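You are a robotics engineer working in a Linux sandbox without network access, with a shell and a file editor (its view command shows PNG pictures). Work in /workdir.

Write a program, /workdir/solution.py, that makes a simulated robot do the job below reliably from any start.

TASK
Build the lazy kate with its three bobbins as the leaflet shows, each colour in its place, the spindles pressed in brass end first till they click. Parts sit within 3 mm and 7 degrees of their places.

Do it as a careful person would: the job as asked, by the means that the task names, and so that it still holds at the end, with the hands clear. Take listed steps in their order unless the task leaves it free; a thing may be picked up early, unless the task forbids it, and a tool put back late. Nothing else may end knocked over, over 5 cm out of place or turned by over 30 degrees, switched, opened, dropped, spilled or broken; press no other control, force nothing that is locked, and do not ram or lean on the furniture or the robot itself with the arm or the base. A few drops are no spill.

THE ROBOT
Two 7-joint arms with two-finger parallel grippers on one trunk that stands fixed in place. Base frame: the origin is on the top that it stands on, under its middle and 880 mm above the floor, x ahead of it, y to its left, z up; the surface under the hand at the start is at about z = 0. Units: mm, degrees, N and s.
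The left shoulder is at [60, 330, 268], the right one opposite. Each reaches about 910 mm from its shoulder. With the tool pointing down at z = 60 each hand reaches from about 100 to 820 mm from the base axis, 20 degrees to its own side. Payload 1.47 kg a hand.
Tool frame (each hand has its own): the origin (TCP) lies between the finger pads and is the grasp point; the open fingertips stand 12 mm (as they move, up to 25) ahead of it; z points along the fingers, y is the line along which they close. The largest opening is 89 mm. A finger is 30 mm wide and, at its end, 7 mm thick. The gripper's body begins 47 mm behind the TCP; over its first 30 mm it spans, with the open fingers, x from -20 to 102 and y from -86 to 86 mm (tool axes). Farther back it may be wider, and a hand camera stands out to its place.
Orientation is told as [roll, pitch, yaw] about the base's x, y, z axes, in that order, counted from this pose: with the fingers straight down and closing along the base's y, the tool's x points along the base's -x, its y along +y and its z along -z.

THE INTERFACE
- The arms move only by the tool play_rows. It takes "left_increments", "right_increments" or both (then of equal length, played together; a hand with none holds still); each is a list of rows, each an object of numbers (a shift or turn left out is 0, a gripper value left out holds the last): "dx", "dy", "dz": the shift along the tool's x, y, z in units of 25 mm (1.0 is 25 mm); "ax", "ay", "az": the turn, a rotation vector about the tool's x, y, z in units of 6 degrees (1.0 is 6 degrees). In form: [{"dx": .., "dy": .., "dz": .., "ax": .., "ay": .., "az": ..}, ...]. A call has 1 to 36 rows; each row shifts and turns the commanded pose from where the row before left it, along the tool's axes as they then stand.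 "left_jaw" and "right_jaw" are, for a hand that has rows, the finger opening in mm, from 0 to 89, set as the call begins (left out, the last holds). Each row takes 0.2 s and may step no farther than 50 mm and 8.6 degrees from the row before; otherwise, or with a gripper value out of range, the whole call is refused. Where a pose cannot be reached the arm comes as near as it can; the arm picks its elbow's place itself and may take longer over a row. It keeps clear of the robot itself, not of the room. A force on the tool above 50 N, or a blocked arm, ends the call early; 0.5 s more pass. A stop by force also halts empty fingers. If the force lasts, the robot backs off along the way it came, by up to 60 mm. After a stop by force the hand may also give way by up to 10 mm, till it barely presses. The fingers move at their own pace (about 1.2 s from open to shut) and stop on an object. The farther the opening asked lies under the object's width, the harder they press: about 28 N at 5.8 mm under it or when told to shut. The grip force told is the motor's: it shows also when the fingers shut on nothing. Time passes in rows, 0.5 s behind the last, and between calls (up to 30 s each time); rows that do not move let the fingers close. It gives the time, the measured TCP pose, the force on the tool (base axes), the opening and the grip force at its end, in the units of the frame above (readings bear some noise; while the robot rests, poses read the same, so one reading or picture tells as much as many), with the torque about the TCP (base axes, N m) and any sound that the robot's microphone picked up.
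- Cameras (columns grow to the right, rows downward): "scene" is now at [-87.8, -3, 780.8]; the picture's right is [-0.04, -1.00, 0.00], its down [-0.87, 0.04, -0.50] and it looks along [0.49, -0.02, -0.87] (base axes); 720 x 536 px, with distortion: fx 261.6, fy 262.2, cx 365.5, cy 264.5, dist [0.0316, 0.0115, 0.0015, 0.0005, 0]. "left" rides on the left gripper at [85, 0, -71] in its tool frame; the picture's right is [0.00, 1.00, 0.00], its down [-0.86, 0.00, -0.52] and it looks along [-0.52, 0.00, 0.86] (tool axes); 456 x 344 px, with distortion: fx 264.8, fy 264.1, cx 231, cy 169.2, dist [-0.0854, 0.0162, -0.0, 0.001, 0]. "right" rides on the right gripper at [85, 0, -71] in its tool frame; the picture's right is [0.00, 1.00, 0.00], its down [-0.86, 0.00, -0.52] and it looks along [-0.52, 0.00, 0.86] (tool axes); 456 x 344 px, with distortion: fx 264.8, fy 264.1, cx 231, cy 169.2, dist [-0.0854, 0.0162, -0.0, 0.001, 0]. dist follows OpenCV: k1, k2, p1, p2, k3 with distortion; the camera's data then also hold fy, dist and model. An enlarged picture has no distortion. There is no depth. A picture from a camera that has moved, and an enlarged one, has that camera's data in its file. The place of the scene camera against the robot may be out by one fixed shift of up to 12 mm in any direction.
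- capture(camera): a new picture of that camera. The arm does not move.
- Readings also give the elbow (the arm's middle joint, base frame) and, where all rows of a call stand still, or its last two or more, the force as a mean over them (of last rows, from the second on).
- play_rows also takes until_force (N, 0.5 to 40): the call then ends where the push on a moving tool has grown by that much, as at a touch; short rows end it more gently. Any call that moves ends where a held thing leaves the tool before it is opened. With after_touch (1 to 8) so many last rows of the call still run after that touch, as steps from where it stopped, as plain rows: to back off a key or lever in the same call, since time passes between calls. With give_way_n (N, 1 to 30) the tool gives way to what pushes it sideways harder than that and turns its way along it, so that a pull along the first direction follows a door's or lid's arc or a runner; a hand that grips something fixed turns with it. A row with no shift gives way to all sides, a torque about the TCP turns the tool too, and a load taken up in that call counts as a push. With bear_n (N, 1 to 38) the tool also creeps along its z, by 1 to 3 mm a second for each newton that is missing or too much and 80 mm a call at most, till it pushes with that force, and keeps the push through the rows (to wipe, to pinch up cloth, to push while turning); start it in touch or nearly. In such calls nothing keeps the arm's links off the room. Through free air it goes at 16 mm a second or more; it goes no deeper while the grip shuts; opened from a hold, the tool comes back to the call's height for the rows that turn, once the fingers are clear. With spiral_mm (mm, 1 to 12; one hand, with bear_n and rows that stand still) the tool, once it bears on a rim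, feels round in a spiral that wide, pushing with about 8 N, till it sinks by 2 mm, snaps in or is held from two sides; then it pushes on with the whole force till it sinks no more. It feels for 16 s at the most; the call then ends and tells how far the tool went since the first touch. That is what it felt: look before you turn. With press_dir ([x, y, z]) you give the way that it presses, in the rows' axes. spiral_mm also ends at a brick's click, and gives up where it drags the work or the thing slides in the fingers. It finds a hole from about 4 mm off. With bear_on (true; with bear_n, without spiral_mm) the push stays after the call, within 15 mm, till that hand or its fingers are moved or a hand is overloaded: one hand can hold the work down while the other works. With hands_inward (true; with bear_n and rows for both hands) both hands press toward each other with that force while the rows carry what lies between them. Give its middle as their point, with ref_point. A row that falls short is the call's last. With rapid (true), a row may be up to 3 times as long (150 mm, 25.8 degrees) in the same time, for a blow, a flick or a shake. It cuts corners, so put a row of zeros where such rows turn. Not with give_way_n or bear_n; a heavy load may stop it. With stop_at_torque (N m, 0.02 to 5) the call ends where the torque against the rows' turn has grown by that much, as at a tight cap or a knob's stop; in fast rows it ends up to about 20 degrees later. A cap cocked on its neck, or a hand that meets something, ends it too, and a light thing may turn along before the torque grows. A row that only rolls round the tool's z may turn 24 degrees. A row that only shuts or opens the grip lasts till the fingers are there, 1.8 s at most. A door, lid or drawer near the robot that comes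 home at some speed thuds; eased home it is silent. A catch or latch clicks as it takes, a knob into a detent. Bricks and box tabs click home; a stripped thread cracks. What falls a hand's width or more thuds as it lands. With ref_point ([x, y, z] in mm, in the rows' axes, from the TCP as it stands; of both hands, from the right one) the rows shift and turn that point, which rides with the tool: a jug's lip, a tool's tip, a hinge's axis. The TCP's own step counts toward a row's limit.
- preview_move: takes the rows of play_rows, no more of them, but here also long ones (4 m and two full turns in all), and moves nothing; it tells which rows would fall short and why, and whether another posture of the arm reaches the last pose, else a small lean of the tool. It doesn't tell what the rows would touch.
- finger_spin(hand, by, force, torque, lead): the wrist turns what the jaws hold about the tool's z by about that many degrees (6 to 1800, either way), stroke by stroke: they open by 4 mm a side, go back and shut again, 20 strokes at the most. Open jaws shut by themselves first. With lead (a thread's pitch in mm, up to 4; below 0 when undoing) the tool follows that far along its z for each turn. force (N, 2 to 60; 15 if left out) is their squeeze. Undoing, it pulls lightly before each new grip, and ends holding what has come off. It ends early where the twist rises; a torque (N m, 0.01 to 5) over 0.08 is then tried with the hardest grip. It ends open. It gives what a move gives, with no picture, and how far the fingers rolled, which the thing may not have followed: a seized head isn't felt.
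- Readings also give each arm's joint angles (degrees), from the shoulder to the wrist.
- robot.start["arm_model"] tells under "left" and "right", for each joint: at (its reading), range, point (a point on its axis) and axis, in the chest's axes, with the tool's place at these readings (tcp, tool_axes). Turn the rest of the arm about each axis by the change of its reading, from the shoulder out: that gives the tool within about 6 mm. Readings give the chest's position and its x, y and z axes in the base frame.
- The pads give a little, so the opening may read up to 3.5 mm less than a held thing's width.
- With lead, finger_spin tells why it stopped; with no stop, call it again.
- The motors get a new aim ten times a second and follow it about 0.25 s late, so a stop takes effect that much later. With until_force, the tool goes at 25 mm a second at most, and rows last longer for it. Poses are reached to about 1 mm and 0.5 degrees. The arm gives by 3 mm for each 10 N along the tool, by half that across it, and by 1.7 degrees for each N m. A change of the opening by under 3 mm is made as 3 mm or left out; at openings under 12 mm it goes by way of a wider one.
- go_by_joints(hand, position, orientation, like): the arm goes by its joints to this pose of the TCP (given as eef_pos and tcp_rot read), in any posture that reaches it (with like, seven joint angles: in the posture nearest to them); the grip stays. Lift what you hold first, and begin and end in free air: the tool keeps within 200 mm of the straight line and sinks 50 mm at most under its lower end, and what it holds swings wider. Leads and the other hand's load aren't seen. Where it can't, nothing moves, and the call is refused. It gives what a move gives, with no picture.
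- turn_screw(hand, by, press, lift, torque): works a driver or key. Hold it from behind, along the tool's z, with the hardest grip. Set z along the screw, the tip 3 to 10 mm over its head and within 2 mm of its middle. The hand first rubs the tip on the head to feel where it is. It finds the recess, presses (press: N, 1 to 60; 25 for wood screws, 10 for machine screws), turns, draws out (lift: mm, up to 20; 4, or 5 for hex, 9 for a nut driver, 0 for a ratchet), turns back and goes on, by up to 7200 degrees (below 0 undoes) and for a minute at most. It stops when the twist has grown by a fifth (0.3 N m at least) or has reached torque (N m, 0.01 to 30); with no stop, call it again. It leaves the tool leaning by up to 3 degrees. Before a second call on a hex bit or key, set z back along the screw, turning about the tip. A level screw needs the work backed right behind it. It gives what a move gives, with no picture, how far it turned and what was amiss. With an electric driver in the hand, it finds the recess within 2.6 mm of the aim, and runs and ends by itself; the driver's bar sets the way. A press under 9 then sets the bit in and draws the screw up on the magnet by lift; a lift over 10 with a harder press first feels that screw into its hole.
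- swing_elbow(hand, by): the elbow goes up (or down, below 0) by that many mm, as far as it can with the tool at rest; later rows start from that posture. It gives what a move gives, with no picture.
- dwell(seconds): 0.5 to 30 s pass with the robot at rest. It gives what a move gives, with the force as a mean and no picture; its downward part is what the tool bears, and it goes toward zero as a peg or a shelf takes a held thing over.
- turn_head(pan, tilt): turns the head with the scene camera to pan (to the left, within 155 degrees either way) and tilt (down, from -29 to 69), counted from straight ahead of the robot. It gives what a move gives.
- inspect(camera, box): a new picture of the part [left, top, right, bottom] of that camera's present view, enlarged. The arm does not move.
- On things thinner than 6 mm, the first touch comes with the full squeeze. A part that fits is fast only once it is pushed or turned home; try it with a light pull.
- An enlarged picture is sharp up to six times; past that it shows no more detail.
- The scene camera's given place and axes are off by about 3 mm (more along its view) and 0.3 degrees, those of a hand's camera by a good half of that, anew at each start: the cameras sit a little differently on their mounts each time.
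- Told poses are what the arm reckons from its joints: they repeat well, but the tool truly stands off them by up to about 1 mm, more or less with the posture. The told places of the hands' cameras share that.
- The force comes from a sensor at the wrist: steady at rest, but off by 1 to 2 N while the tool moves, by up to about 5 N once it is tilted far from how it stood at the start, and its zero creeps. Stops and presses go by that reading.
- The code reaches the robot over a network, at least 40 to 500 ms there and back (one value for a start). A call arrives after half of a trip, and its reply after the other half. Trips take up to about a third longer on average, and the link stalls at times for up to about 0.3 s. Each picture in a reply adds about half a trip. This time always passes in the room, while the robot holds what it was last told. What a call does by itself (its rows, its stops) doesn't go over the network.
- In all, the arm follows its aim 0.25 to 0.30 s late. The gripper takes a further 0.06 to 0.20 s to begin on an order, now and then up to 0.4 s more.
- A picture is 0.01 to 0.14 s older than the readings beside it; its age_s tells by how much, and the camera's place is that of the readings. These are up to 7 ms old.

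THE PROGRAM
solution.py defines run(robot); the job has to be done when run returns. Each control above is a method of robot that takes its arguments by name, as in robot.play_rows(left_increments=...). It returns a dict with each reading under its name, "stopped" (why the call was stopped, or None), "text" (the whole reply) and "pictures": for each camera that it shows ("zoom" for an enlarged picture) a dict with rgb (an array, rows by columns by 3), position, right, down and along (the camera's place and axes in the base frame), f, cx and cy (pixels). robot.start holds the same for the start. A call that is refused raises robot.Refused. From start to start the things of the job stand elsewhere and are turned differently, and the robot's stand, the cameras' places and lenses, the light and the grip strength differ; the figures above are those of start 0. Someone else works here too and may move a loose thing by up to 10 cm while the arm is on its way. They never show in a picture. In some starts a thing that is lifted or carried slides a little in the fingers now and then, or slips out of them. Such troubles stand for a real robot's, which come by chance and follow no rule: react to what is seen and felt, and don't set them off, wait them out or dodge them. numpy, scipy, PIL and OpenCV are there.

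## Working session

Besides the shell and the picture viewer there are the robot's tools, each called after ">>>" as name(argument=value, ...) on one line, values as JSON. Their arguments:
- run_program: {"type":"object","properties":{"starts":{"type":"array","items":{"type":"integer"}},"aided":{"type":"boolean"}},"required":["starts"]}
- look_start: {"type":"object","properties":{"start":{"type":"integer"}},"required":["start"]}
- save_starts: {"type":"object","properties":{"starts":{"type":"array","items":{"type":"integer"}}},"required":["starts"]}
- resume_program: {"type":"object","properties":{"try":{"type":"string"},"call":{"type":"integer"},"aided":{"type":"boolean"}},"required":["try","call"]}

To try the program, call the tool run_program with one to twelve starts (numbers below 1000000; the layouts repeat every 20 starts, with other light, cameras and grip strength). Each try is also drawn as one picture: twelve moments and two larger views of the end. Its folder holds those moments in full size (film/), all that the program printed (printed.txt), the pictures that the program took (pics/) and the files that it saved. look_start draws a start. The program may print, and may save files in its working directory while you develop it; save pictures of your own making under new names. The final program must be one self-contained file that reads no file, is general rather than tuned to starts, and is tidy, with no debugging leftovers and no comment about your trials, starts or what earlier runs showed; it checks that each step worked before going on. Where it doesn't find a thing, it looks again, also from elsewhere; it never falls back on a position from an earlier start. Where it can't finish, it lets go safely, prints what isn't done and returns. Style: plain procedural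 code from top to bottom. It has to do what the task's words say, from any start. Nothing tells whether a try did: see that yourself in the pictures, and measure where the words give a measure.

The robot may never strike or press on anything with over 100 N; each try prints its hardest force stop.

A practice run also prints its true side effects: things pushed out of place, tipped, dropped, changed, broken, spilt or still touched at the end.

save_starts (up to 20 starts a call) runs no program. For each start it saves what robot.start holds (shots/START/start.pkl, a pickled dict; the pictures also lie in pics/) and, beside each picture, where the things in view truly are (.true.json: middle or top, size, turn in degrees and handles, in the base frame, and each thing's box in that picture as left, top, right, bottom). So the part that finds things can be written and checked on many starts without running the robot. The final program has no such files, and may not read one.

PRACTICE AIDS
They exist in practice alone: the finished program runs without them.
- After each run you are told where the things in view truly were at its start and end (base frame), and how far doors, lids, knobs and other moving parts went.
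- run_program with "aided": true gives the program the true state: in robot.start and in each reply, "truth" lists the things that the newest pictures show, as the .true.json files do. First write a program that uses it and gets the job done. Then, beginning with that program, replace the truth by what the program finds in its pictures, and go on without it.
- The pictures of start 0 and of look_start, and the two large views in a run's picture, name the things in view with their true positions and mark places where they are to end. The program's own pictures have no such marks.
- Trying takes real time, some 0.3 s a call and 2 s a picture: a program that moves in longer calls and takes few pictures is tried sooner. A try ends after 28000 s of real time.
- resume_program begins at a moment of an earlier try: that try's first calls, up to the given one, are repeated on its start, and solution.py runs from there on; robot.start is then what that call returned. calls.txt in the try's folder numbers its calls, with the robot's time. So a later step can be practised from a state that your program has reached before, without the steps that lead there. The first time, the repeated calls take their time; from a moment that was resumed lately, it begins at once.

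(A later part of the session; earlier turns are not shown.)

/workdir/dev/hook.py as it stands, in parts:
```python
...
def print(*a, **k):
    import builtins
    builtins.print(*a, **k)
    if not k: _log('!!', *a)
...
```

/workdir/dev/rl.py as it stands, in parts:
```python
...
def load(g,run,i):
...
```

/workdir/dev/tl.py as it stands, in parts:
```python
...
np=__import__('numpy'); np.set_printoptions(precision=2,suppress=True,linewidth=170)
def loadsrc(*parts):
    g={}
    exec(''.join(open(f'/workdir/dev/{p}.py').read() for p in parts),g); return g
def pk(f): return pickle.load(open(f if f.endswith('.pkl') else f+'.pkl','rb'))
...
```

```bash
cd /workdir && sed -n 380,748p dev/p5.py
```

```text
    if plan["aside"]:
        raise Mishap(f"the {thing['kind']} has to be laid down for a better grip")
    return hand


def check_grip(hand):
    """Sees whether the held part has slid down or up in the fingers, or swung between them; gives its pose."""
    held, tool = STATE["held"][hand], tool_pose(hand)
    kind, pose, closing = held["kind"], compose(tool, held["grip"]), tool[1][:, 1]
    shape, down = SHAPES[kind], unit(closing * closing[2] - UP)
    view = look(hand, apply(pose, shape["skin"]), 16)
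    axes = np.c_[np.cross(closing, down), closing, down]
    reach = max(shape["half"] - 12, 0)
    pivot = apply(pose, UP * np.clip(apply(invert(held["grip"]), 12 * UP)[2], -reach, reach))
    squash = np.diag([1, reading(hand, "width") / held["width"] if kind == "pad" else 1, 1])
    start, swing = (pose[0], tool[1] @ squash @ held["grip"][1]), min(150 / shape["size"], 6)
    spread = [1.5, 0.5, 0, 0.5, 1, 0] if kind == "spindle" else [0.25, 0.5, 3, 0, 0, 0]
    fits = [fit([view], kind, start, spread, axes, stiffness=0.01, pivot=pivot)]
    for slide, lean in [(0, 0), (9, 0), (-9, 0)] + [(0, swing * times) for times in (3, -3, 6, -6, 10, -10)]:
        if fits[0][1] < 0.55:
            guess = raised(swung(start, pivot, turn(closing, lean)), -slide)
            other, score = fit([view], kind, guess, [0.25, 0.5, 3, 0, swing, 0], axes, stiffness=0.01, pivot=pivot)
            fits.append((other, score - 0.09))
    best, score = max(fits, key=lambda one: one[1])
    if score > 0.12:
        held["grip"] = apply(invert(tool), best[0]), tool[1].T @ best[1] @ np.linalg.inv(start[1]) @ pose[1]
    return compose(tool, held["grip"])


def hand_over(giver):
    """Passes a part that lies or is upside down in the fingers to the other hand, which takes it by its top."""
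    taker, side, held = OTHER[giver], SIDES[giver], STATE["held"][giver]
    kind, meeting = held["kind"], np.array([370.0, 0, 330])
    if kind in RODS:
        giving, taking = tool_rotation(0, -45, -90 * side), tool_rotation(0, 45, -90 * side)
    else:
        giving, taking = tool_rotation(0, 89, 90 * side), tool_rotation(89 * side, 0, 0)
    axis, wanted = giving @ held["grip"][1][:, 2], -taking[:, 2]
    giving = turn_onto(axis, wanted) @ giving
    move(giver, *route(giver, (meeting - giving @ held["grip"][0], giving)), step=35)
    part = check_grip(giver)
    grip, width, _ = grip_at(kind, turn(EYE[1], 180 - SLANTS.get(kind, 0)), GRIP_HEIGHTS.get(kind, 0))
    poses = [compose((part[0], part[1] @ turn(UP, spin)), invert(grip)) for spin in around(180 if kind == "post" else 2)]
    pose = max(poses, key=lambda one: np.trace(one[1].T @ taking))
    move(taker, *route(taker, compose(pose, (-60 * UP, EYE))), opening=width + 20)
    taken = feel_to(taker, pose, 7) < 5 and close_on(taker, held, part, width)
    leaver = giver if taken else taker
    let_go(leaver)
    move(leaver, compose(STATE["aim"][leaver], (-110 * UP, EYE)), step=25, tolerance=np.inf)
    park(leaver)
    if not taken:
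        raise Mishap(f"the {taker} hand didn't get the {kind} from the other")
    return taker


def put_down(hand):
    """Sets what a hand holds on the freest spot on its side of the board."""
    held, side = STATE["held"][hand], SIDES[hand]
    slant = slant_of(held["grip"][1])
    spots = apply(STATE["fixtures"]["board"]["pose"], grid(span(-70, 90, 12), side * span(130, 340, 12), [0]))
    poses = [(spot, tool_rotation(0, 0, yaw * side) @ turn(EYE[1], (slant + 45) % 90 - 45))
             for yaw in (20, 90) for spot in spots]
    heights = np.maximum(known_heights(), STATE["clutter"])
    needs = lifts(hand_points(hand), poses, *[spread_out(heights, by) for by in (4, 16, 32, 50)])
    costs = np.array([30, 3, 1, 0.3]) @ np.array(needs) + [2 * hand_cost(hand, pose) for pose in poses]
    best = [raised(poses[i], needs[0][i]) for i in np.argsort(costs)[:100:5]]
    pose = next((one for one in best if in_reach(hand, *route(hand, raised(one, HOVER)), one)), best[0])
    travel(hand, raised(pose, HOVER))
    feel_to(hand, raised(pose, -8), 4)
    rest = compose(tool_pose(hand), held["grip"])
    STATE["loose"].append(dict(kind=held["kind"], colour=held["colour"], pose=rest, laid_aside=True,
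                               racked=held["kind"] in INTO_BASE and rest[1][2, 2] > 0.9))
    let_go(hand)
    lift(hand, pose[0][2] + HOVER + SHAPES[held["kind"]]["half"])


# ---------------------------------------------------------------- putting a part on

# The leaflet's steps in their order, with the height of each part's middle over the base's.
STEPS = dict(spindle=75, pad=17, pulley=29, core=72, disc=112.5, bar=130, knob=148.5, post=55.5)
INTO_BASE = ("spindle", "post")
PLAY = dict(spindle=0.6, post=0.7, bar=0.8, knob=1.1, pad=1.3, pulley=1.5, core=1.5, disc=1.5)  # in lining a part up
NUDGES = np.vstack([np.zeros((3, 3)), EYE[:2], -EYE[:2], grid((-1.2, 1.2), (-1.2, 1.2), [0])])


def list_jobs(order):
    """The parts in the leaflet's order, each with its place on the base."""
    return [dict(kind=kind, colour=colour if kind in ("pulley", "core", "disc") else None, place=place + UP * height)
            for kind, height in STEPS.items()
            for place, colour in zip(dict(bar=HOLES[1:2], post=[MORTISE]).get(kind, HOLES), order)]


def entry_height(job):
    """How far above its place a part is as it meets its hole or its spindle's tip."""
    top = 13 if job["kind"] in INTO_BASE else STEPS["spindle"] + SHAPES["spindle"]["half"]
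    return top - STEPS[job["kind"]] + SHAPES[job["kind"]]["half"]


def mouths(kind):
    """Where a part meets its hole or its spindles first."""
    return HOLES * (0, 1, 0) - UP * SHAPES[kind]["half"] if kind == "bar" else [-UP * SHAPES[kind]["half"]]


def on_its_spindles(job):
    """A job with its pose: its place, moved to where the parts put on so far have found the spindles to stand."""
    pose = compose(STATE["fixtures"]["base"]["pose"], (job["place"], EYE))
    places, offsets = apply(pose, mouths(job["kind"])), []
    found = np.vstack([places] + [thing.get("found", places) for thing in STATE["built"]])
    for place in places:
        near = (found - place) * (1, 1, 0)
        offsets.append(near[np.linalg.norm(near, axis=1) < 10].mean(0))
    yaw = np.degrees((offsets[-1][0] - offsets[0][0]) / (HOLES[0, 1] - HOLES[-1, 1]))
    return dict(job, pose=(pose[0] + np.mean(offsets, 0), turn(UP, yaw) @ pose[1]))


def placing_plans(hand, job):
    """The hand's poses that would put the held part in its place, and how far above that it has to let go."""
    held, kind = STATE["held"][hand], job["kind"]
    spins = around(180) if "box" in SHAPES[kind] else twist_in_hand(hand, job) + np.array(around(10))
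    poses = [compose((job["pose"][0], job["pose"][1] @ turn(UP, spin)), invert(held["grip"])) for spin in spins]
    around_it = [thing for thing in all_things() if np.linalg.norm((thing["pose"][0] - job["pose"][0])[:2]) > 5]
    maps = spread_out(known_heights(), 2), spread_out(np.maximum(height_map(around_it), STATE["clutter"]), 9)
    hard, near = lifts(gripper_points(held["width"] + 12, held["width"]), poses, *maps)
    rises = np.maximum(hard + 1.5, 0)
    plans = [dict(hand=hand, pose=raised(pose, rise), rise=rise,
                  cost=0.5 * rise + 0.5 * np.clip(crowding - rise, 0, 25) + hand_cost(hand, pose))
             for pose, rise, crowding in zip(poses, rises, near) if rise < entry_height(job) - 9]
    return sorted(plans, key=lambda plan: plan["cost"])


def twist_in_hand(hand, job):
    """The turn about its axis at which the held part would be put on if the hand kept its yaw."""
    rotation = job["pose"][1].T @ STATE["aim"][hand][1] @ STATE["held"][hand]["grip"][1]
    return np.degrees(np.arctan2(rotation[1, 0] - rotation[0, 1], rotation[0, 0] + rotation[1, 1]))


def sight_hole(hand, job, touching):
    """Corrects the grip from a close picture of the held part's end; gives how far off its hole seems from there."""
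    held, tool, base = STATE["held"][hand], tool_pose(hand), STATE["fixtures"]["base"]["pose"]
    kind, pose = held["kind"], compose(tool, held["grip"])
    foot = -UP * SHAPES[kind]["half"]
    hole, end = apply(job["pose"], foot + UP * entry_height(job)), apply(pose, foot)
    view = look(hand, [hole, end], 16)
    if touching:
        pose = raised(pose, hole[2] - end[2])
    pose, score = fit([view], kind, pose, [1.5, 1.5, 0, 0, 0, 0], stiffness=0.004)
    if score > 0.1:
        held["grip"] = compose(invert(tool), pose)
    seen, score = fit([view], "base", base, [1, 1, 0, 0, 0, 0], stiffness=0.01)
    return (seen[0] - base[0]) * (score > 0.05)


def seat_for(hand, job, offset):
    """The pose near the hand's present one that would put the held part home, and how far above it the hand ends."""
    for plan in placing_plans(hand, job):
        if is_like(plan, dict(hand=hand, pose=STATE["aim"][hand])):
            return (plan["pose"][0] + offset - UP * plan["rise"], plan["pose"][1]), plan["rise"]
    raise Mishap(f"the {job['kind']} has turned in the fingers")


def thread(hand, job):
    """Lowers the held part onto its spindle or into its hole, trying anew where it doesn't go in."""
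    kind, entry, held = job["kind"], entry_height(job), STATE["held"][hand]
    above, slant = entry + (18 if kind in INTO_BASE else 12), slant_of(held["grip"][1])
    plan = first_in_reach(placing_plans(hand, job), above, [])
    if not plan:
        raise Mishap(f"the {hand} hand doesn't reach the {kind}'s place")
    move(hand, *route(hand, raised(plan["pose"], above - plan["rise"])), step=40)
    offset, touching = np.zeros(3), False
    for attempt, nudge in enumerate(NUDGES if kind in INTO_BASE else NUDGES[1:]):
        if not touching:
            check_grip(hand)
        if abs(slant_of(held["grip"][1]) - slant) > (8 if kind == "core" else 16) and kind not in INTO_BASE:
            raise Mishap(f"the {kind} has swung in the fingers")
        if kind in INTO_BASE and not touching:
            move(hand, raised(seat_for(hand, job, 0)[0], above))
            offset = sight_hole(hand, job, False)
        seat, rise = seat_for(hand, job, offset + 2 * PLAY[kind] * nudge)
        line_up(hand, raised(seat, entry + 5), apply(held["grip"], mouths(kind)), PLAY[kind])
        if kind == "spindle":
            feel_to(hand, raised(STATE["aim"][hand], -entry - 6.5), 4)
        else:
            ease_down(hand, entry + 5 - rise + (2.5 if rise < 2 else 0), 10 if kind == "knob" else 14)
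        pose = compose(tool_pose(hand), held["grip"]) if kind == "spindle" else check_grip(hand)
        off = apply(pose, mouths(kind)).mean(0) - apply(job["pose"], mouths(kind)).mean(0)
        deep = off[2] < entry - 7
        if deep and np.linalg.norm(off[:2]) < 6 and angle(pose[1][:, 2], UP) < (3 if kind == "bar" else 14):
            if kind != "spindle":
                job["found"] = apply(pose, -np.array(mouths(kind)))
            if kind != "spindle" or press_in(hand, seat):
                return
        touching = kind in INTO_BASE and not deep and attempt % 4 < 3
        if touching:
            sight_hole(hand, job, True)
        move(hand, raised(STATE["aim"][hand], (entry + 8 if touching else above) - min(off[2], entry)), step=25)
    raise Mishap(f"the {kind} doesn't go in")


def press_in(hand, line):
    """Presses the held spindle down in short steps, keeping the hand on this line; tells whether it is fast."""
    STATE["heard"], rest = "", reading(hand, "contact_force")[2]
    for _ in range(16):
        (position, rotation), aim = tool_pose(hand), STATE["aim"][hand]
        twist = Rotation.from_matrix(line[1] @ rotation.T).as_rotvec(degrees=True)
        step = 0.8 * (line[0] - position) * (1, 1, 0) - 2.5 * UP
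        if not follow(hand, [(aim[0] + step, turn(twist, 0.6) @ aim[1])]):
            break
        if "snap" in STATE["heard"] or "click" in STATE["heard"] or reading(hand, "contact_force")[2] - rest > 30:
            break
    follow(hand, [tool_pose(hand)])
    if "snap" in STATE["heard"] or "click" in STATE["heard"]:
        return True
    return feel_to(hand, raised(STATE["aim"][hand], 12), 3.5) > 4


def seen_height(hand, job):
    """How far above its place the hand's camera sees a job's part, or None if it doesn't see it upright there."""
    kind, skin = job["kind"], SHAPES[job["kind"]]["skin"]
    rises = span(0, entry_height(job), 1.5)
    view = look(hand, np.vstack([apply(raised(job["pose"], rise), skin) for rise in rises[[0, -1]]]), 8)
    thing, least = dict(job, racked=kind == "spindle"), dict(spindle=0.2, knob=0.46).get(kind, 0.3)
    scores = [quality(view, dict(thing, pose=raised(job["pose"], rise))) - 0.0005 * rise for rise in rises]
    fits = [fit([view], kind, raised(job["pose"], rise), [0.7, 0.7, 2, 0, 0, 0], stiffness=0.02)[0]
            for rise in (0, rises[np.argmax(scores)])]
    scores = [quality(view, dict(thing, pose=pose)) + bonus for pose, bonus in zip(fits, (0.04, 0))]
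    return (fits[np.argmax(scores)][0] - job["pose"][0])[2] if max(scores) > least else None


def straighten(hand, job):
    """Nudges a knob that may be perched askew on its spindle's tip upright, across the way in which it was held."""
    yaw = lean_and_yaw(hand, STATE["aim"][hand][1])[1]
    pose = job["pose"][0] + UP * 24, tool_rotation(0, 0, yaw + 90 * np.sign(135 * SIDES[hand] - yaw))
    move(hand, *route(hand, raised(pose, 35)), opening=52)
    if feel_to(hand, pose, 4) < 4:
        set_fingers(hand, 25.5)
        set_fingers(hand, 52)
    lift(hand, pose[0][2] + 45)


def push_down(hand, job):
    """Pushes a part that hangs on its spindle down with the fingertips; tells whether it is felt to be home."""
    rotation = tool_rotation(0, 0, lean_and_yaw(hand, STATE["aim"][hand][1])[1])
    top = job["pose"][0] + UP * (SHAPES[job["kind"]]["half"] + fingertips(13))
    goal = raised((top, rotation), max(lifts(gripper_points(13, 13), [(top, rotation)], known_heights())[0][0] + 2, 0))
    above = raised((top, rotation), entry_height(job) + 15)
    move(hand, *route(hand, above), opening=0 if job["kind"] == "knob" else 13)
    feel_to(hand, raised(goal, -4 if goal[0][2] < top[2] + 3 else 0), 8)
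    home = STATE["reading"]["stopped"] and abs(tool_pose(hand)[0][2] - top[2]) < 2.5
    lift(hand, above[0][2])
    return home


def put_on(hand, job):
    """Puts the held part in its place and makes sure that it is there."""
    kind, slipped = job["kind"], False
    try:
        thread(hand, job)
        let_go(hand)
    except Mishap as mishap:
        if STATE["held"][hand] or np.linalg.norm((tool_pose(hand)[0] - job["pose"][0])[:2]) > 60:
            raise
        print(mishap)
        slipped = True
        set_fingers(hand, 70)
    rotation = STATE["aim"][hand][1]
    upright = tool_rotation(0, 0, lean_and_yaw(hand, rotation)[1]) if rotation[2, 2] > -0.8 else rotation
    lift(hand, max(228, STATE["aim"][hand][0][2] + 30))
    if slipped or upright is not rotation:
        move(hand, *route(hand, (job["pose"][0] * (1, 1, 0) + UP * 235, upright)))
    height = seen_height(hand, job)
    if kind in INTO_BASE and height is not None and (height > 5 or slipped and kind == "spindle"):
        STATE["loose"].append(dict(job, pose=raised(job["pose"], height), racked=True))
        raise Mishap(f"the {kind} stands loose in its hole")
    for _ in range(2):
        if kind not in INTO_BASE and (height is None or height > (8 if kind in ("pad", "pulley") else 3.5)):
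            if kind == "knob":
                straighten(hand, job)
            height = 0 if push_down(hand, job) else seen_height(hand, job)
    if height is None:
        raise Mishap(f"the {kind} isn't in its place")
    if height > 8:
        print(f"The {kind} seems to sit {height:.0f} mm too high.")
    STATE["built"].append(job)


# ---------------------------------------------------------------- the whole job

def free_hands():
    """Lays down whatever is held and takes both hands aside."""
    for hand in 2 * sorted(SIDES, key=lambda one: STATE["held"][one] is not None):
        try:
            if STATE["held"][hand]:
                put_down(hand)
            park(hand)
        except Mishap as mishap:
            print(mishap)


def is_on_base(thing):
    floor = STATE["floor"][cells_of(apply(thing["pose"], SHAPES[thing["kind"]]["skin"]))]
    return not thing.get("racked") and (floor > STATE["floor"].max() - 2).mean() > 0.1


def gap_between(*things):
    one, other = (apply(thing["pose"], SHAPES[thing["kind"]]["skin"][::5]) for thing in things)
    return np.linalg.norm(one[:, None] - other, axis=2).min()


def choose_part(job):
    """What to pick up next: whatever lies on the base, else the handiest part for the job, else what is in its way."""
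    place = apply(STATE["fixtures"]["base"]["pose"], job["place"])
    parts = sorted(parts_for(job), key=lambda thing: (len(thing.get("failed", [])) // 2, thing.get("racked", False),
                                                      np.linalg.norm(thing["pose"][0] - place)))
    if not parts:
        raise Mishap(f"no {job['kind']} is to be found")
    strays = [thing for thing in STATE["loose"] if is_on_base(thing) and len(thing.get("failed", [])) < 3]
    neighbours = [thing for thing in STATE["loose"]
                  if not thing.get("racked") and not thing.get("laid_aside") and gap_between(thing, parts[0]) < 45]
    neighbours.sort(key=lambda thing: gap_between(thing, parts[0]))
    for part in strays + parts + neighbours:
        if grip_plans(part):
            return part
    raise doubt(parts[0], f"there is no room to grip the {job['kind']}")


def build_in(job):
    """Does one job, looking round and beginning anew after each mishap; tells whether it is done."""
    for _ in range(9):
        try:
            if not parts_for(job):
                search_with_hands(job)
            part = choose_part(job)
            hand = take(part)
            if (part["kind"], part["colour"]) != (job["kind"], job["colour"]):
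                raise Mishap(f"a {part['kind']} was in the way and is laid aside")
            if needs_other_hand(job["kind"], slant_of(STATE["held"][hand]["grip"][1])):
                hand = hand_over(hand)
            put_on(hand, on_its_spindles(job))
            return True
        except Mishap as mishap:
            print(mishap)
            free_hands()
            survey()
    return False


def run(robot):
    cameras = (*SIDES, "scene")
    STATE.update(robot=robot, reading=robot.start, heard="", cameras={}, grey={}, fixtures={}, built=[], loose=[],
                 mistaken=[], clutter=np.zeros(CELLS, np.float32), bias={camera: np.zeros(3) for camera in cameras},
                 mount_error={camera: (np.zeros(3), EYE) for camera in cameras},
                 held=dict.fromkeys(SIDES), parked=dict.fromkeys(SIDES, False))
    STATE["aim"] = {hand: tool_pose(hand) for hand in SIDES}
    left_to_do = ["all"]
    try:
        jobs = list_jobs(learn_room())
        STATE["parts"] = [(job["kind"], job["colour"]) for job in jobs]
        left_to_do = [f"{colour or ''} {kind}".strip() for kind, colour in STATE["parts"]]
        survey()
        if not missing_parts():
            STATE["foreign"] |= (STATE["clutter"] > 0) & (STATE["floor"] == 0)
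        for job in jobs:
            if not build_in(job):
                break
            left_to_do.pop(0)
    except (Mishap, robot.Refused) as mishap:
        print(mishap)
    free_hands()
    print("Not built in: " + ", ".join(left_to_do) if left_to_do else "The lazy kate is built.")
```

```bash
cd /workdir && cat dev/p4.py; cat dev/hook.py; cat dev/u3.py dev/rl.py
```

```text
# ---------------------------------------------------------------- the robot

SIDES = dict(left=1, right=-1)
OTHER = dict(left="right", right="left")
SHOULDERS = dict(left=np.array([60, 330, 268]), right=np.array([60, -330, 268]))
FINGERS_DOWN = np.diag([-1.0, 1, -1])
PARKING = dict(left=([330, 400, 340], [47, -44, -37, 128, -25, 90, -161]),
               right=([330, -400, 340], [55, -45, -50, 128, -33, 90, -161]))


class Mishap(Exception):
    """A step didn't work; the text tells what was seen or felt."""


def ask(control, **arguments):
    reply = getattr(STATE["robot"], control)(**arguments)
    if "left_eef_pos" in reply:
        STATE["reading"] = reply
    STATE["heard"] += "".join(row for row in reply["text"].splitlines() if row.startswith("heard"))
    return reply


def reading(hand, name):
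    return np.array(STATE["reading"][f"{hand}_{name}"], float)


def tool_rotation(roll, pitch, yaw):
    return Rotation.from_euler("xyz", [roll, pitch, yaw], degrees=True).as_matrix() @ FINGERS_DOWN


def tool_pose(hand):
    return reading(hand, "eef_pos") + STATE["bias"][hand], tool_rotation(*reading(hand, "tcp_rot"))


def picture_pose(picture):
    axes = np.array([picture["right"], picture["down"], picture["along"]]).T
    return np.array(picture["position"], float), Rotation.from_matrix(axes).as_matrix()


def note_camera(camera):
    """Notes a camera's lens, and its place on its hand or in the room."""
    picture = ask("capture", camera=camera)["pictures"][camera]
    pose = picture_pose(picture)
    STATE["cameras"][camera] = dict(
        f=picture["f"], middle=np.array([picture["cx"], picture["cy"]]), size=np.array(picture["rgb"].shape[1::-1]),
        pose=compose(invert(tool_pose(camera)), pose) if camera in SIDES else pose)


def look(camera, points=None, margin=0):
    """A view of these points with a margin around them, or of all that the camera sees."""
    data = STATE["cameras"][camera]
    low, high = np.zeros(2), data["size"]
    if points is not None:
        seen = apply(invert(compose(tool_pose(camera), data["pose"]) if camera in SIDES else data["pose"]), points)
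        depth = np.maximum(seen[:, 2:], 40)
        pixels, border = data["middle"] + data["f"] * seen[:, :2] / depth, data["f"] * margin / depth
        low, high = np.clip((pixels - border).min(0), 0, high), np.clip((pixels + border).max(0), 0, high)
        size = data["size"] * max(((high - low) / data["size"]).max(), 0.17)
        low = np.clip((low + high - size) / 2, 0, data["size"] - size)
        high = low + size
    picture = ask("inspect", camera=camera, box=[int(round(value)) for value in (*low, *high)])["pictures"]["zoom"]
    return make_view(picture, picture_pose(picture), camera)


def lean_and_yaw(hand, rotation):
    """A tool's lean from upright, as a rotation vector, and its yaw within what the wrist can turn."""
    lean = unit(np.cross(UP, -rotation[:, 2])) * angle(UP, -rotation[:, 2])
    level = turn(lean, -1) @ rotation @ FINGERS_DOWN
    middle = 135 * SIDES[hand]
    return lean, middle + (np.degrees(np.arctan2(level[1, 0], level[0, 0])) - middle + 180) % 360 - 180


def way(hand, start, goal, step):
    """Poses that lead from start to goal, easing in and out, with the longest step as given; gently up and down."""
    (lean, yaw), (end_lean, end_yaw) = lean_and_yaw(hand, start[1]), lean_and_yaw(hand, goal[1])
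    turning = np.linalg.norm(end_lean - lean) + abs(end_yaw - yaw)
    length = np.linalg.norm(goal[0] - start[0])
    if np.linalg.norm((goal[0] - start[0])[:2]) < 0.3 * length:
        step *= 0.55
    count = int(max(1.4 * length / step, turning / 8.3)) + 1
    return [(start[0] + (goal[0] - start[0]) * (t - 0.4 * np.sin(2 * np.pi * t) / (2 * np.pi)),
             turn(lean + (end_lean - lean) * t, 1) @ tool_rotation(0, 0, yaw + (end_yaw - yaw) * t))
            for t in np.arange(1, count + 1) / count]


def rows_along(start, poses):
    steps = [compose(invert(a), b) for a, b in zip([start] + poses, poses)]
    values = [np.r_[shift / 25, Rotation.from_matrix(twist).as_rotvec(degrees=True) / 6] for shift, twist in steps]
    return [dict(zip(("dx", "dy", "dz", "ax", "ay", "az"), row.tolist())) for row in values]


def follow(hand, poses, opening=None, **options):
    """Plays the poses, as far as the arm reaches them; tells whether nothing stopped the hand."""
    if opening is not None:
        options[f"{hand}_jaw"] = float(opening)
    for first in range(0, len(poses), 36):
        part = poses[first:first + 36]
        reply = ask("play_rows", **{f"{hand}_increments": rows_along(STATE["aim"][hand], part)}, **options)
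        stopped, fell_short = reply["stopped"], "out of reach" in reply["text"]
        STATE["aim"][hand] = tool_pose(hand) if stopped or fell_short else part[-1]
        held = STATE["held"][hand]
        if held and ("left the tool" in (stopped or "") or reading(hand, "width") < held["width"] - 6):
            STATE["held"][hand], STATE["aim"][hand] = None, tool_pose(hand)
            raise Mishap(f"the {held['kind']} slipped out of the fingers")
        if stopped or fell_short:
            break
    return not stopped


def move(hand, *poses, opening=None, step=45, tolerance=3.5):
    """Moves through free air by way of these poses, and makes up for what is left of the way."""
    STATE["parked"][hand] = False
    for _ in range(4):
        corners = [STATE["aim"][hand], *poses]
        if not follow(hand, [pose for a, b in zip(corners, poses) for pose in way(hand, a, b, step)], opening):
            raise Mishap(f"the {hand} hand was stopped on its way")
        shift, twist = compose(invert(poses[-1]), tool_pose(hand))
        if max(np.linalg.norm(shift), 100 * Rotation.from_matrix(twist).magnitude()) < tolerance:
            return
        STATE["aim"][hand] = tool_pose(hand)
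        poses = route(hand, poses[-1]) if np.linalg.norm(shift[:2]) > 10 else poses[-1:]
    raise Mishap(f"the {hand} hand didn't reach its place")


def lift(hand, height):
    """Raises a hand to this height; where the arm is folded too tightly for that, the wrist leans outward."""
    for _ in range(4):
        move(hand, raised(STATE["aim"][hand], max(height - STATE["aim"][hand][0][2], 0)), step=35, tolerance=np.inf)
        pose = STATE["aim"][hand]
        if pose[0][2] > height - 8:
            return
        follow(hand, [swung(raised(pose, 3), pose[0], turn(unit(np.cross(UP, pose[0] - SHOULDERS[hand])), 6))])
    raise Mishap(f"the {hand} hand doesn't come up")


def line_up(hand, goal, points, tolerance):
    """Moves to the goal, and edges on till these points of the tool stand right over their places."""
    move(hand, goal, step=25)
    for _ in range(4):
        misses = (apply(goal, points) - apply(tool_pose(hand), points)) * (1, 1, 0)
        if np.linalg.norm(misses, axis=1).max() < tolerance:
            return
        position, rotation = STATE["aim"][hand]
        yaw = Rotation.from_matrix(goal[1] @ tool_pose(hand)[1].T).as_rotvec(degrees=True)[2] * (len(points) > 1)
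        follow(hand, [(position + 0.6 * misses.mean(0), turn(UP, 0.6 * yaw) @ rotation)])


def feel_to(hand, goal, force):
    """Goes slowly and straight to the goal, or till it touches something; tells how much of the way is left."""
    path = goal[0] - STATE["aim"][hand][0]
    length = np.linalg.norm(path)
    before = np.r_[span(length, min(length, 15), 5)[1:], span(min(length, 15), 0, 2.5)[1:]]
    follow(hand, [(goal[0] - unit(path) * by, goal[1]) for by in before], until_force=force)
    return (goal[0] - tool_pose(hand)[0]) @ unit(path)


def ease_down(hand, depth, firm):
    """Lowers what the hand holds; where it meets a chamfer, the hand pushes so firmly and gives way sideways."""
    end, rest = STATE["aim"][hand][0][2] - depth, reading(hand, "contact_force")[2]
    for step, most, force in [(4, depth, 6), (1.4, 9, 1.7 * firm)] * 3 + [(4, depth, 6)]:
        start = STATE["aim"][hand]
        left = start[0][2] - end
        if left < 3.5:
            return
        free = follow(hand, [raised(start, -by) for by in span(0, min(left, most), step)[1:]],
                      until_force=force, give_way_n=2.5)
        STATE["aim"][hand] = tool_pose(hand)
        if force > 6 and (not free or reading(hand, "contact_force")[2] - rest > firm):
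            return


def set_fingers(hand, opening):
    follow(hand, [STATE["aim"][hand]], np.clip(opening, 0, 89))


def let_go(hand):
    STATE["held"][hand] = None
    set_fingers(hand, reading(hand, "width") + 12)


def in_reach(hand, *poses):
    corners = [STATE["aim"][hand], *poses]
    path = [pose for a, b in zip(corners, poses) for pose in way(hand, a, b, 200)[::-4][::-1]]
    return "fall short" not in ask("preview_move", **{f"{hand}_increments": rows_along(corners[0], path)})["text"]


# ---------------------------------------------------------------- keeping clear

def fingertips(opening):
    """How far the fingertips stand ahead of the TCP at this opening."""
    return np.sqrt(55 ** 2 - (opening / 2 - 8.9) ** 2) - 30


def gripper_points(opening, width):
    """Points on a gripper and its wrist, with the room that the fingers sweep from this opening to that width."""
    tip, knuckle = fingertips(opening), 53 + 0.38 * opening
    outline = np.array([(width / 2 + 4, fingertips(width)), (opening / 2 + 7, tip), (opening / 2 + 15, tip - 13),
                        (opening / 2 + 15, tip - 42), (knuckle, tip - 64), (knuckle, -85), (52, -120)])
    profile = np.vstack([np.linspace(a, b, 6) for a, b in zip(outline, outline[1:])])
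    fingers = [(x, side * y, z) for x in span(-15, 15, 5) for side in (-1, 1) for y, z in profile]
    blocks = [((-20, -52, -110), (27, 52, -47), 6), ((-55, -13, -118), (-29, 13, -76), 8),
              ((27, -20, -110), (70, 20, -75), 10), ((70, -24, -85), (102, 24, -50), 8),
              ((-42, -42, -300), (42, 42, -120), 14)]
    return np.vstack([fingers] + [block_skin(*sizes) for sizes in blocks])


def hand_points(hand):
    """The gripper and what it holds, in the tool's frame."""
    held = STATE["held"][hand]
    if not held:
        return gripper_points(reading(hand, "width"), 0)
    return np.vstack([gripper_points(held["width"], held["width"]), apply(held["grip"], SHAPES[held["kind"]]["skin"])])


def known_heights(without=None):
    return np.maximum(STATE["floor"], height_map([thing for thing in all_things() if thing is not without]))


def lifts(points, poses, *height_maps):
    """For each map, how far each pose has to be raised for these points of the tool to clear it."""
    placed = placed_points(np.array([pose[0] for pose in poses]), np.array([pose[1] for pose in poses]), points)
    index = cells_of(placed)
    return [(heights[index] - placed[..., 2]).max(0) for heights in height_maps]


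def route(hand, goal):
    """Corners of a way up, across above everything, and down to the goal."""
    start = STATE["aim"][hand]
    heights = spread_out(np.maximum(np.maximum(known_heights(), STATE["clutter"]), 85), 14)
    across = [(position * (1, 1, 0), rotation) for position, rotation in [start] + way(hand, start, goal, 12)]
    height = lifts(hand_points(hand), across, heights)[0].max() + 15
    return [raised(pose, height - pose[0][2]) for pose in (start, goal) if pose[0][2] < height] + [goal]


def travel(hand, goal, opening=None):
    """Goes along that way; the last of it feelingly, if something unknown may stand there."""
    corners = route(hand, goal)
    doubt = lifts(hand_points(hand), [goal], spread_out(STATE["clutter"], 6))[0][0]
    if doubt <= 0 or len(corners) < 2:
        return move(hand, *corners, opening=opening)
    move(hand, *corners[:-1], opening=opening)
    if feel_to(hand, goal, 5) > 6:
        raise Mishap(f"the {hand} hand touched something on its way down")


def park(hand):
    """Takes an empty hand up and aside, into a posture from which it reaches well."""
    if STATE["parked"][hand]:
        return
    position, joints = PARKING[hand]
    if STATE["aim"][hand][0][2] < 285:
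        lift(hand, 295)
    try:
        ask("go_by_joints", hand=hand, position=position, orientation=[0, 0, 0], like=joints)
        STATE["aim"][hand] = tool_pose(hand)
    except STATE["robot"].Refused:
        move(hand, (np.array(position, float), FINGERS_DOWN), tolerance=np.inf)
    STATE["parked"][hand] = True


# ---- development hook (not part of the final program)
import pickle as _pk, time as _tm, copy as _cp, traceback as _tb
_LOG = open('log.txt', 'w'); _N = [0]; _PICS = []; _REC = []; _TRUTH = [None]; _T0 = _tm.time()
_LIMIT = [1400]
_NAME = {'felt brake pad': 'pad', 'bobbin pulley': 'pulley', 'bobbin core': 'core', 'bobbin end disc': 'disc', 'spindle knob': 'knob', 'top bar': 'bar', 'yarn guide post': 'post'}
np.set_printoptions(precision=1, suppress=True, linewidth=200)
def _log(*a): print(*a, file=_LOG); _LOG.flush()
def print(*a, **k):
    import builtins
    builtins.print(*a, **k)
    if not k: _log('!!', *a)
_ask = ask
def ask(control, **a):
    r = _ask(control, **a); _N[0] += 1
    if r.get('t', 0) > _LIMIT[0]: _LIMIT[0] = 1e9; raise TimeoutError('dev limit')
    if r.get('truth') is not None and r.get('pictures'): _TRUTH[0] = r['truth']
    if control == 'inspect': _PICS.append((_N[0], a['camera'], {k: v for k, v in r['pictures']['zoom'].items() if k != 'rgb'}, r.get('truth')))
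    elif control == 'play_rows':
        h = 'left' if 'left_increments' in a else 'right'
        ex = [l[:110] for l in r['text'].split('\n') if not l.startswith(('stopped', 't:', 'left_', 'right_', 'chest', 'head', 'left joints', 'right joints'))]
        _log(f"   #{_N[0]} t={r['t']} {h[0]} n={len(a[h + '_increments'])}{' g' if 'until_force' in a else ''} p={tool_pose(h)[0]} r={r[h + '_tcp_rot']} F={r[h + '_contact_force']} w={r[h + '_width']}", (r['stopped'] or '')[:70], *ex)
    elif control == 'preview_move':
        if 'every' not in r['text']: _log(f"   #{_N[0]} preview", r['text'][:200].replace('\n', ' '))
    else: _log(f"   #{_N[0]} t={r.get('t')}", control, r['stopped'] or '')
    return r
_fit = fit; _FIT = [0]
def fit(*a, **k):
    r = _fit(*a, **k)
    if a[3][0] in (0.25, 1.5): _FIT[0] = r[1]
    return r
def _desc(t, pose=None):
    pose = pose or t['pose']
    s = f"{t['kind']} {t.get('colour') or ''} {pose[0]} tilt {angle(pose[1][:, 2], UP):.1f} q={t.get('quality', 0):.2f}"
    c = [o for o in _TRUTH[0] or [] if _NAME.get(o['name'], 'spindle' if 'spindle' in o['name'] else '') == t['kind']]
    if c:
        o = min(c, key=lambda o: np.linalg.norm(o['centre'] - pose[0])); s += f" | err {pose[0] - o['centre']} true tilt {o['tilt']}"
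    return s
def _grip(h):
    g = STATE['held'][h]
    return g and f"grip {g['grip'][0]} up {np.degrees(g['grip'][1][:2, 2])}"
def _wrap(name, after=None, save=False):
    f = globals()[name]
    def w(*a, **k):
        n0, p0, t0 = _N[0], len(_PICS), _tm.process_time()
        if save: snap = _cp.deepcopy((a, {k: v for k, v in STATE.items() if k not in ('robot', 'reading', 'floor', 'clutter', 'foreign')}, {k: v for k, v in STATE['reading'].items() if k not in ('pictures', 'arm_model')}))
        r = 'raised'
        try:
            r = f(*a, **k); return r
        finally:
            try: txt = after(r, *a) if after and not (isinstance(r, str) and r == 'raised') else r
            except Exception as e: txt = repr(e)
            _log(f"{name}[{len(_REC)}] #{n0} ({_tm.process_time() - t0:.1f}s):", txt)
            if save:
                _REC.append(dict(name=name, n=n0, snap=snap, pics=_PICS[p0:], after=_cp.deepcopy((a, STATE['held'], STATE['loose']))))
                _pk.dump(_REC[-1], open(f'rec{len(_REC) - 1:03d}.pkl', 'wb'))
    globals()[name] = w
_wrap('look_closely', lambda r, h, t: _desc(t), True)
_wrap('check_grip', lambda r, h, *a: f"{_desc(dict(STATE['held'][h], quality=_FIT[0]), r)} {_grip(h)}", True)
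_wrap('sight_hole', lambda r, h, j, t: f"touch={t} offset {r} {_grip(h)}", True)
_wrap('seen_height', lambda r, h, j: f"{r} {_desc(j)}", True)
_wrap('survey', lambda r: f"base {STATE['fixtures']['base']['pose'][0]} missing {missing_parts()} odd " + '; '.join(_desc(t) for t in STATE['loose'] if not t.get('racked') and (t.get('quality', 0) < .45 or t['pose'][1][2, 2] < .99)), True)
_wrap('first_in_reach', lambda r, *a: r and f"{r['hand']} {r['pose'][0]} lean,yaw {lean_and_yaw(r['hand'], r['pose'][1])[0]} {lean_and_yaw(r['hand'], r['pose'][1])[1]:.0f} cost {r['cost']:.1f} open {r.get('opening')} rise {r.get('rise')}")
_wrap('learn_room', lambda r: f"{r} base {STATE['fixtures']['base']['pose'][0]} bias {STATE['bias']} mount {[STATE['mount_error'][h][0] for h in SIDES]}", True)
for _n in ('press_in', 'push_down', 'hand_over', 'straighten', 'put_down', 'search_with_hands'): _wrap(_n)
_build = build_in
def build_in(job):
    _log(f"=== JOB {job['kind']} {job['colour']} {on_its_spindles(job)['pose'][0]} t={STATE['reading']['t']} wall={_tm.time() - _T0:.0f}")
    return _build(job)
_run = run
def run(robot):
    try: _run(robot)
    except TimeoutError: _log('dev limit')
    except Exception:
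        _log(_tb.format_exc()); raise
    _log('END', STATE['reading']['t'], f"wall={_tm.time() - _T0:.0f}")
    look('scene', apply(STATE['fixtures']['base']['pose'], grid((-60, 60), (-125, 125), (0, 170))), 10)
# overlays of records: u3.py run idx...
from rl import *
g=loadsrc('p1','p2','p3','p4','p5')
ims=[];L=[]
for arg in sys.argv[1:]:
  run,idx=arg.split(':'); run=glob.glob(f'/workdir/runs/{run}')[0]
  for i in map(int,idx.split(',')):
    r,a,V=load(g,run,i); S=g['STATE']
    if r['name'] in('check_grip','sight_hole'):
        h=a[0]; H=r['after'][1][h]; T=[dict(kind=H['kind'],pose=g['compose'](g['tool_pose'](h),H['grip']))]
    elif r['name']=='look_closely': T=[r['after'][0][1]]
    elif r['name']=='seen_height': T=[a[1]]
    else: T=r['after'][2]
    for v in V:
        ims.append(draw(g,v,v['rgb'],T,s=1)); L.append(f"{run[-3:]} {i} {r['name']} #{v['n']}")
mont(ims,'/workdir/m1.png',int(os.environ.get('C',3)),labels=L,scale=float(os.environ.get('S',1)))
# record loader: rebuilds STATE and views for a record of a run
from tl import *
import copy
def zooms(run):
    calls=[int(l.split()[0]) for l in open(f'{run}/calls.txt') if 'inspect' in l]
    files=sorted(glob.glob(f'{run}/pics/*_zoom.png'),key=lambda f:int(os.path.basename(f).split('_')[0]))
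    return dict(zip(calls,files))
def load(g,run,i):
    r=pk(f'{run}/rec{i:03d}')
    a,S,rd=copy.deepcopy(r['snap']); g['STATE'].clear(); g['STATE'].update(S); g['STATE']['reading']=rd
    g['STATE']['clutter']=np.zeros(g['CELLS'],np.float32)
    if S['fixtures']:
        g['lay_floor'](); cv2=g['cv2']; g['STATE']['foreign']=cv2.distanceTransform(np.uint8(g['STATE']['floor'] == 0), cv2.DIST_L2, 3) * 2 > 140
    Z=zooms(run); V=[]
    for n,cam,meta,truth in r['pics']:
        p=dict(meta)
        if 'rgb' not in p: p['rgb']=np.array(Image.open(Z[n]).convert('RGB'))
        v=mkview(g,p,cam); v['rgb']=p['rgb']; v['truth']=truth; v['n']=n; V.append(v)
    return r,a,V
```

```bash
cd /workdir/dev && C=2 python3 u3.py '027*243:32' ; python3 -c "
from PIL import Image; print(Image.open('/workdir/m1.png').size)"; grep -n "look_closely\[3[0-9]\]\|!!" ../runs/027_start243/log.txt | head -30; cat u7.py
```

```text
(912, 347)
111:!! the pad slipped out of the fingers
199:look_closely[32] #197 (0.4s): raised
200:!! the pulley isn't where it was
207:look_closely[34] #206 (1.0s): raised
208:!! the pulley isn't where it was
241:!! no pulley is to be found
247:look_closely[37] #270 (0.4s): raised
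248:!! the pulley isn't where it was
255:look_closely[39] #279 (1.1s): raised
256:!! the pulley isn't where it was
289:!! no pulley is to be found
296:!! the pulley isn't where it was
304:!! the pulley isn't where it was
337:!! no pulley is to be found
341:!! Not built in: orange pulley, purple pulley, teal core, orange core, purple core, teal disc, orange disc, purple disc, bar, knob, knob, knob, post
# offline replay of look_closely: u7.py 'run:idx,idx'
from rl import *
g=loadsrc('p1','p2','p3','p4','p5'); ims=[];L=[]
NAME={'felt brake pad':'pad','bobbin pulley':'pulley','bobbin core':'core','bobbin end disc':'disc','spindle knob':'knob','top bar':'bar','yarn guide post':'post'}
for arg in sys.argv[1:]:
  run,idx=arg.split(':'); run=glob.glob(f'/workdir/runs/{run}')[0]
  ids=list(map(int,idx.split(','))) if idx else [int(f[-7:-4]) for f in sorted(glob.glob(run+'/rec*.pkl'))]
  for i in ids:
    if pk(f'{run}/rec{i:03d}')['name']!='look_closely': continue
    r,a,V=load(g,run,i); it=iter(V+V[-1:]*3); g['look']=lambda *x:next(it)
    h,t=a; t0=time.time(); t.setdefault('refused',[]); g['look_from_aside']=lambda *x:V[-1]; g['move']=lambda *x,**k:0
    try: g['look_closely'](h,t)
    except g['Mishap'] as e: print(i,e); continue
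    c=[o for o in V[0]['truth'] or [] if NAME.get(o['name'],'spindle' if 'spindle' in o['name'] else '')==t['kind']]
    o=min(c,key=lambda o:np.linalg.norm(o['centre']-t['pose'][0]),default=dict(centre=t['pose'][0],tilt=None))
    print(run[-3:],i,t['kind'],t['pose'][0].round(1),'tilt',round(g['angle'](t['pose'][1][:,2],g['UP'])),'q',round(t['quality'],2),'err',(t['pose'][0]-o['centre']).round(1),o['tilt'],round(time.time()-t0,1))
    ims.append(draw(g,V[0],V[0]['rgb'],[t],s=1,box=260)); L.append(str(i))
mont(ims[:24],'/workdir/m1.png',6,labels=L[:24])
```

View /workdir/m1.png

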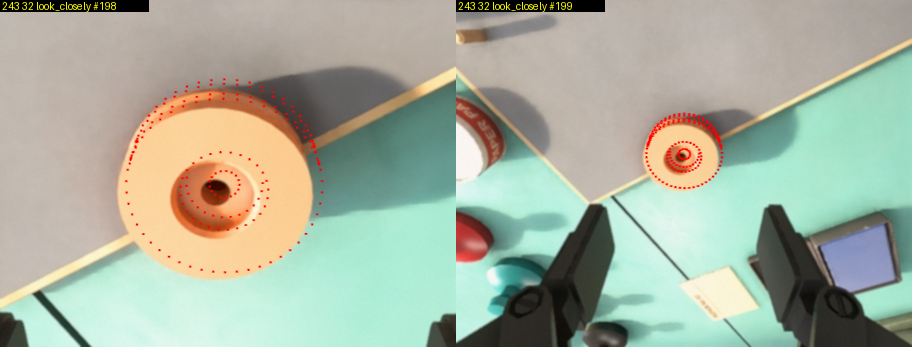

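```bash
cd /workdir/dev && cat > u23.py <<'E'
from rl import *
g=loadsrc('p1','p2','p3','p4','p5')
run=glob.glob('/workdir/runs/027*243')[0]
for i in (32,34):
    r,a,V=load(g,run,i); v=V[0]; h,t=a
    print(g['STATE']['grey'])
    f=g['refit'](v,t,4); print(f['pose'][0],f['quality'],g['match'](v,'pulley',f['pose']))
    px=g['project'](v,g['apply'](f['pose'],g['colour_points']('pulley'))).astype(int)
    import collections
    g['colour_mask'](v,'orange')
    print(collections.Counter(g['SWATCH_NAMES'][v['swatch'][px[:,1],px[:,0]]]))
    c=(v['colour']-g['STATE']['grey']['left']).astype(np.float32); c2=c-g['lighting'](v,c)
    print(np.median(v['rgb'][px[:,1],px[:,0]],0),np.median(c[px[:,1],px[:,0]],0),np.median(c2[px[:,1],px[:,0]],0))
E
python3 u23.py
```

```text
{'scene': array([-0.03, -0.01,  4.78], dtype=float32), 'left': array([-0.02, -0.02,  4.9 ], dtype=float32), 'right': array([-0.05,  0.  ,  4.86], dtype=float32)}
[364.1  347.85  20.  ] 0.19347353470978004 0.5700914215780992
Counter({np.str_('cream'): 25, np.str_('wood'): 10, np.str_('orange'): 4, np.str_('walnut'): 2})
[251. 207. 150.] [ 0.2  -0.29  0.43] [ 0.13 -0.25  0.1 ]
{'scene': array([-0.03, -0.01,  4.78], dtype=float32), 'left': array([-0.02, -0.02,  4.9 ], dtype=float32), 'right': array([-0.05,  0.  ,  4.86], dtype=float32)}
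[364.1  347.84  20.  ] 0.23737350057823164 0.5881186547184848
Counter({np.str_('cream'): 25, np.str_('board'): 6, np.str_('orange'): 5, np.str_('walnut'): 4, np.str_('wood'): 1})
[248. 209. 154.] [ 0.18 -0.28  0.44] [ 0.11 -0.24  0.08]
```

```bash
cd /workdir/dev && ls ../runs | wc -l && cat > u24.py <<'E'
from rl import *
import collections
g=loadsrc('p1','p2','p3','p4','p5')
for run in sorted(glob.glob('/workdir/runs/02[0-7]*')):
  for f in sorted(glob.glob(run+'/rec*.pkl')):
    i=int(f[-7:-4]); r=pk(f'{run}/rec{i:03d}')
    if r['name']!='look_closely': continue
    t=r['after'][0][1]
    if t.get('racked'): continue
    try: r,a,V=load(g,run,i)
    except Exception as e: continue
    v=V[0]
    px=g['project'](v,g['apply'](t['pose'],g['colour_points'](t['kind']))); ok=g['in_picture'](v,px)
    if ok.mean()<.8: continue
    px=px[ok].astype(int); names=g['LOOKS'][t['kind']][0] or [t['colour']]
    m=g['colour_mask'](v,*names); sh=m[px[:,1],px[:,0]].mean()
    if sh<0.6 and t['kind']!='spindle' and g['match'](v,t['kind'],t['pose'])>0.25:
        print(run[-12:],i,t['kind'],t['colour'],round(float(sh),2),np.median(v['rgb'][px[:,1],px[:,0]],0),dict(collections.Counter(map(str,g['SWATCH_NAMES'][v['swatch'][px[:,1],px[:,0]]])).most_common(3)),round(float(g['match'](v,t['kind'],t['pose'])),2),flush=True)
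E
timeout 560 python3 u24.py
```

```text
95
020_start147 33 pulley orange 0.17 [242. 178. 124.] {'wood': 31, 'orange': 7, 'walnut': 3} 0.44
020_start150 42 core orange 0.59 [254. 153.  73.] {'orange': 23, 'wood': 14, 'cream': 2} 0.47
021_start163 73 disc teal 0.46 [ 93. 178. 186.] {'table': 22, 'teal': 19} 0.35
024_start201 30 pulley orange 0.24 [255. 181. 103.] {'wood': 26, 'orange': 10, 'walnut': 5} 0.56
024_start205 35 pulley orange 0.56 [181. 120.  83.] {'orange': 23, 'wood': 10, 'walnut': 8} 0.54
027_start250 36 pulley orange 0.2 [255. 188. 112.] {'wood': 33, 'orange': 8} 0.58
```

```bash
cd /workdir && awk '/JOB bar/{f=1} f' runs/027_start257/log.txt | grep -v "^   #" | cut -c1-260 | head -60; cat dev/u16.py dev/ed.py
```

```text
=== JOB bar None [264.7 -34.6 155. ] t=765.7 wall=1846
first_in_reach[74] #408 (0.0s): right [435.7 -15.2  37.9] lean,yaw [ 0.  0. -0.] -90 cost -14.6 open 40 rise None
look_closely[74] #410 (0.7s): bar  [434.5 -15.2  17. ] tilt 0.0 q=0.65 | err [-0.5 -0.2  0. ] true tilt 0
first_in_reach[75] #411 (0.0s): right [434.5 -15.2  37.9] lean,yaw [ 0. -0.  0.] -90 cost -20.2 open 40 rise None
first_in_reach[75] #416 (0.0s): right [264.7 -34.1 176.5] lean,yaw [-0.2  0.   0. ] -90 cost 0.8 open None rise 0.0
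!! the bar slipped out of the fingers
seen_height[75] #421 (0.1s): None bar  [264.7 -34.6 155. ] tilt 0.0 q=0.00 | err [-82.3  -8.6 138. ] true tilt 0
push_down[76] #422 (0.0s): None
seen_height[76] #425 (0.1s): None bar  [264.7 -34.6 155. ] tilt 0.0 q=0.00 | err [-82.3  -8.6 138. ] true tilt 0
push_down[77] #426 (0.0s): None
seen_height[77] #429 (0.1s): None bar  [264.7 -34.6 155. ] tilt 0.0 q=0.00 | err [-82.3  -8.6 138. ] true tilt 0
!! the bar isn't in its place
survey[78] #432 (7.4s): base [244.5 -34.9  25. ] missing [] odd bar  [161.2 -11.7  95.7] tilt 32.6 q=0.35 | err [-185.8   14.3   78.7] true tilt 0
first_in_reach[79] #435 (0.0s): right [164.8 -10.6 116.3] lean,yaw [-3.1  9.7  0. ] -72 cost 1.1 open 40 rise None
look_closely[79] #437 (0.7s): raised
!! the bar isn't where it was
survey[80] #441 (0.9s): base [244.5 -34.9  25. ] missing [] odd bar  [161.2 -11.7  95.7] tilt 32.6 q=0.35 | err [-185.8   14.3   78.7] true tilt 0
first_in_reach[81] #444 (0.0s): left [164.8 -10.6 116.3] lean,yaw [-3.1  9.7  0. ] 108 cost 3.3 open 40 rise None
look_closely[81] #446 (0.6s): raised
!! the bar isn't where it was
survey[82] #450 (7.6s): base [244.5 -34.9  25. ] missing [('bar', None)] odd 
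search_with_hands[83] #453 (1.3s): None
!! there is no room to grip the bar
survey[83] #458 (0.9s): base [244.5 -34.9  25. ] missing [] odd 
!! there is no room to grip the bar
survey[84] #461 (5.7s): base [244.5 -34.9  25. ] missing [] odd bar  [171.    8.1  63.5] tilt 26.9 q=0.37 | err [-176.    34.1   46.5] true tilt 0
first_in_reach[85] #464 (0.0s): left [164.7  15.2  82.2] lean,yaw [-20.3 -17.8   0. ] 87 cost -2.2 open 40 rise None
look_closely[85] #466 (2.2s): bar  [345.9 -26.   17. ] tilt 0.0 q=0.48 | err [-1.1  0.   0. ] true tilt 0
first_in_reach[86] #468 (0.0s): None
!! no hand finds room at the bar and reaches it
survey[86] #470 (0.9s): base [244.5 -34.9  25. ] missing [] odd 
!! there is no room to grip the bar
survey[87] #473 (5.8s): base [244.5 -34.9  25. ] missing [('bar', None)] odd 
search_with_hands[88] #476 (1.3s): None
!! there is no room to grip the bar
survey[88] #481 (0.9s): base [244.5 -34.9  25. ] missing [] odd 
!! there is no room to grip the bar
survey[89] #484 (5.3s): base [244.5 -34.9  25. ] missing [('bar', None)] odd 
!! Not built in: bar, knob, knob, knob, post
END 907.6 wall=2122
# offline grip plans after a survey: u16.py run:idx:kind
from rl import *
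g=loadsrc('p1','p2','p3','p4','p5'); globals().update(g); g['park']=lambda h:None
for arg in sys.argv[1:]:
    pat,i,kind=arg.split(':'); run=glob.glob(f'/workdir/runs/{pat}')[0]
    r,a,V=load(g,run,int(i)); it=iter(V); g['look']=lambda *x:next(it)
    STATE['loose']=[t for t in STATE['loose'] if t['kind']!=kind or t.get('racked')]
    survey()
    for t in STATE['loose']:
        if t['kind']==kind and not t.get('racked'):
            t0=time.time(); P=grip_plans(t)
            print(run[-3:],kind,t['pose'][0].round(),t['pose'][1][:,2].round(2),f"q{t['quality']:.2f} base={is_on_base(t)} {len(P)} plans {time.time()-t0:.1f}s")
            for p in P[:2]: print('    ',p['hand'],p['pose'][0].round(),lean_and_yaw(p['hand'],p['pose'][1])[0].round(),round(lean_and_yaw(p['hand'],p['pose'][1])[1]),'cost',round(p['cost']),'aside',p['aside'],'at',apply(invert(p['part']),p['pose'][0]).round())
def sub(f,a,b):
    f=f'/workdir/dev/{f}.py'; s=open(f).read(); assert s.count(a)==1,(f,a,s.count(a)); open(f,'w').write(s.replace(a,b))
def func(f,name,new):
    """replace a top-level function"""
    import re
    f=f'/workdir/dev/{f}.py'; s=open(f).read(); a=s.index(f'def {name}(')
    m=re.search(r'\n\n\n(?=\S)',s[a:]); b=a+m.start()+1 if m else len(s)
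    open(f,'w').write(s[:a]+new.strip('\n')+'\n'+s[b:])
```

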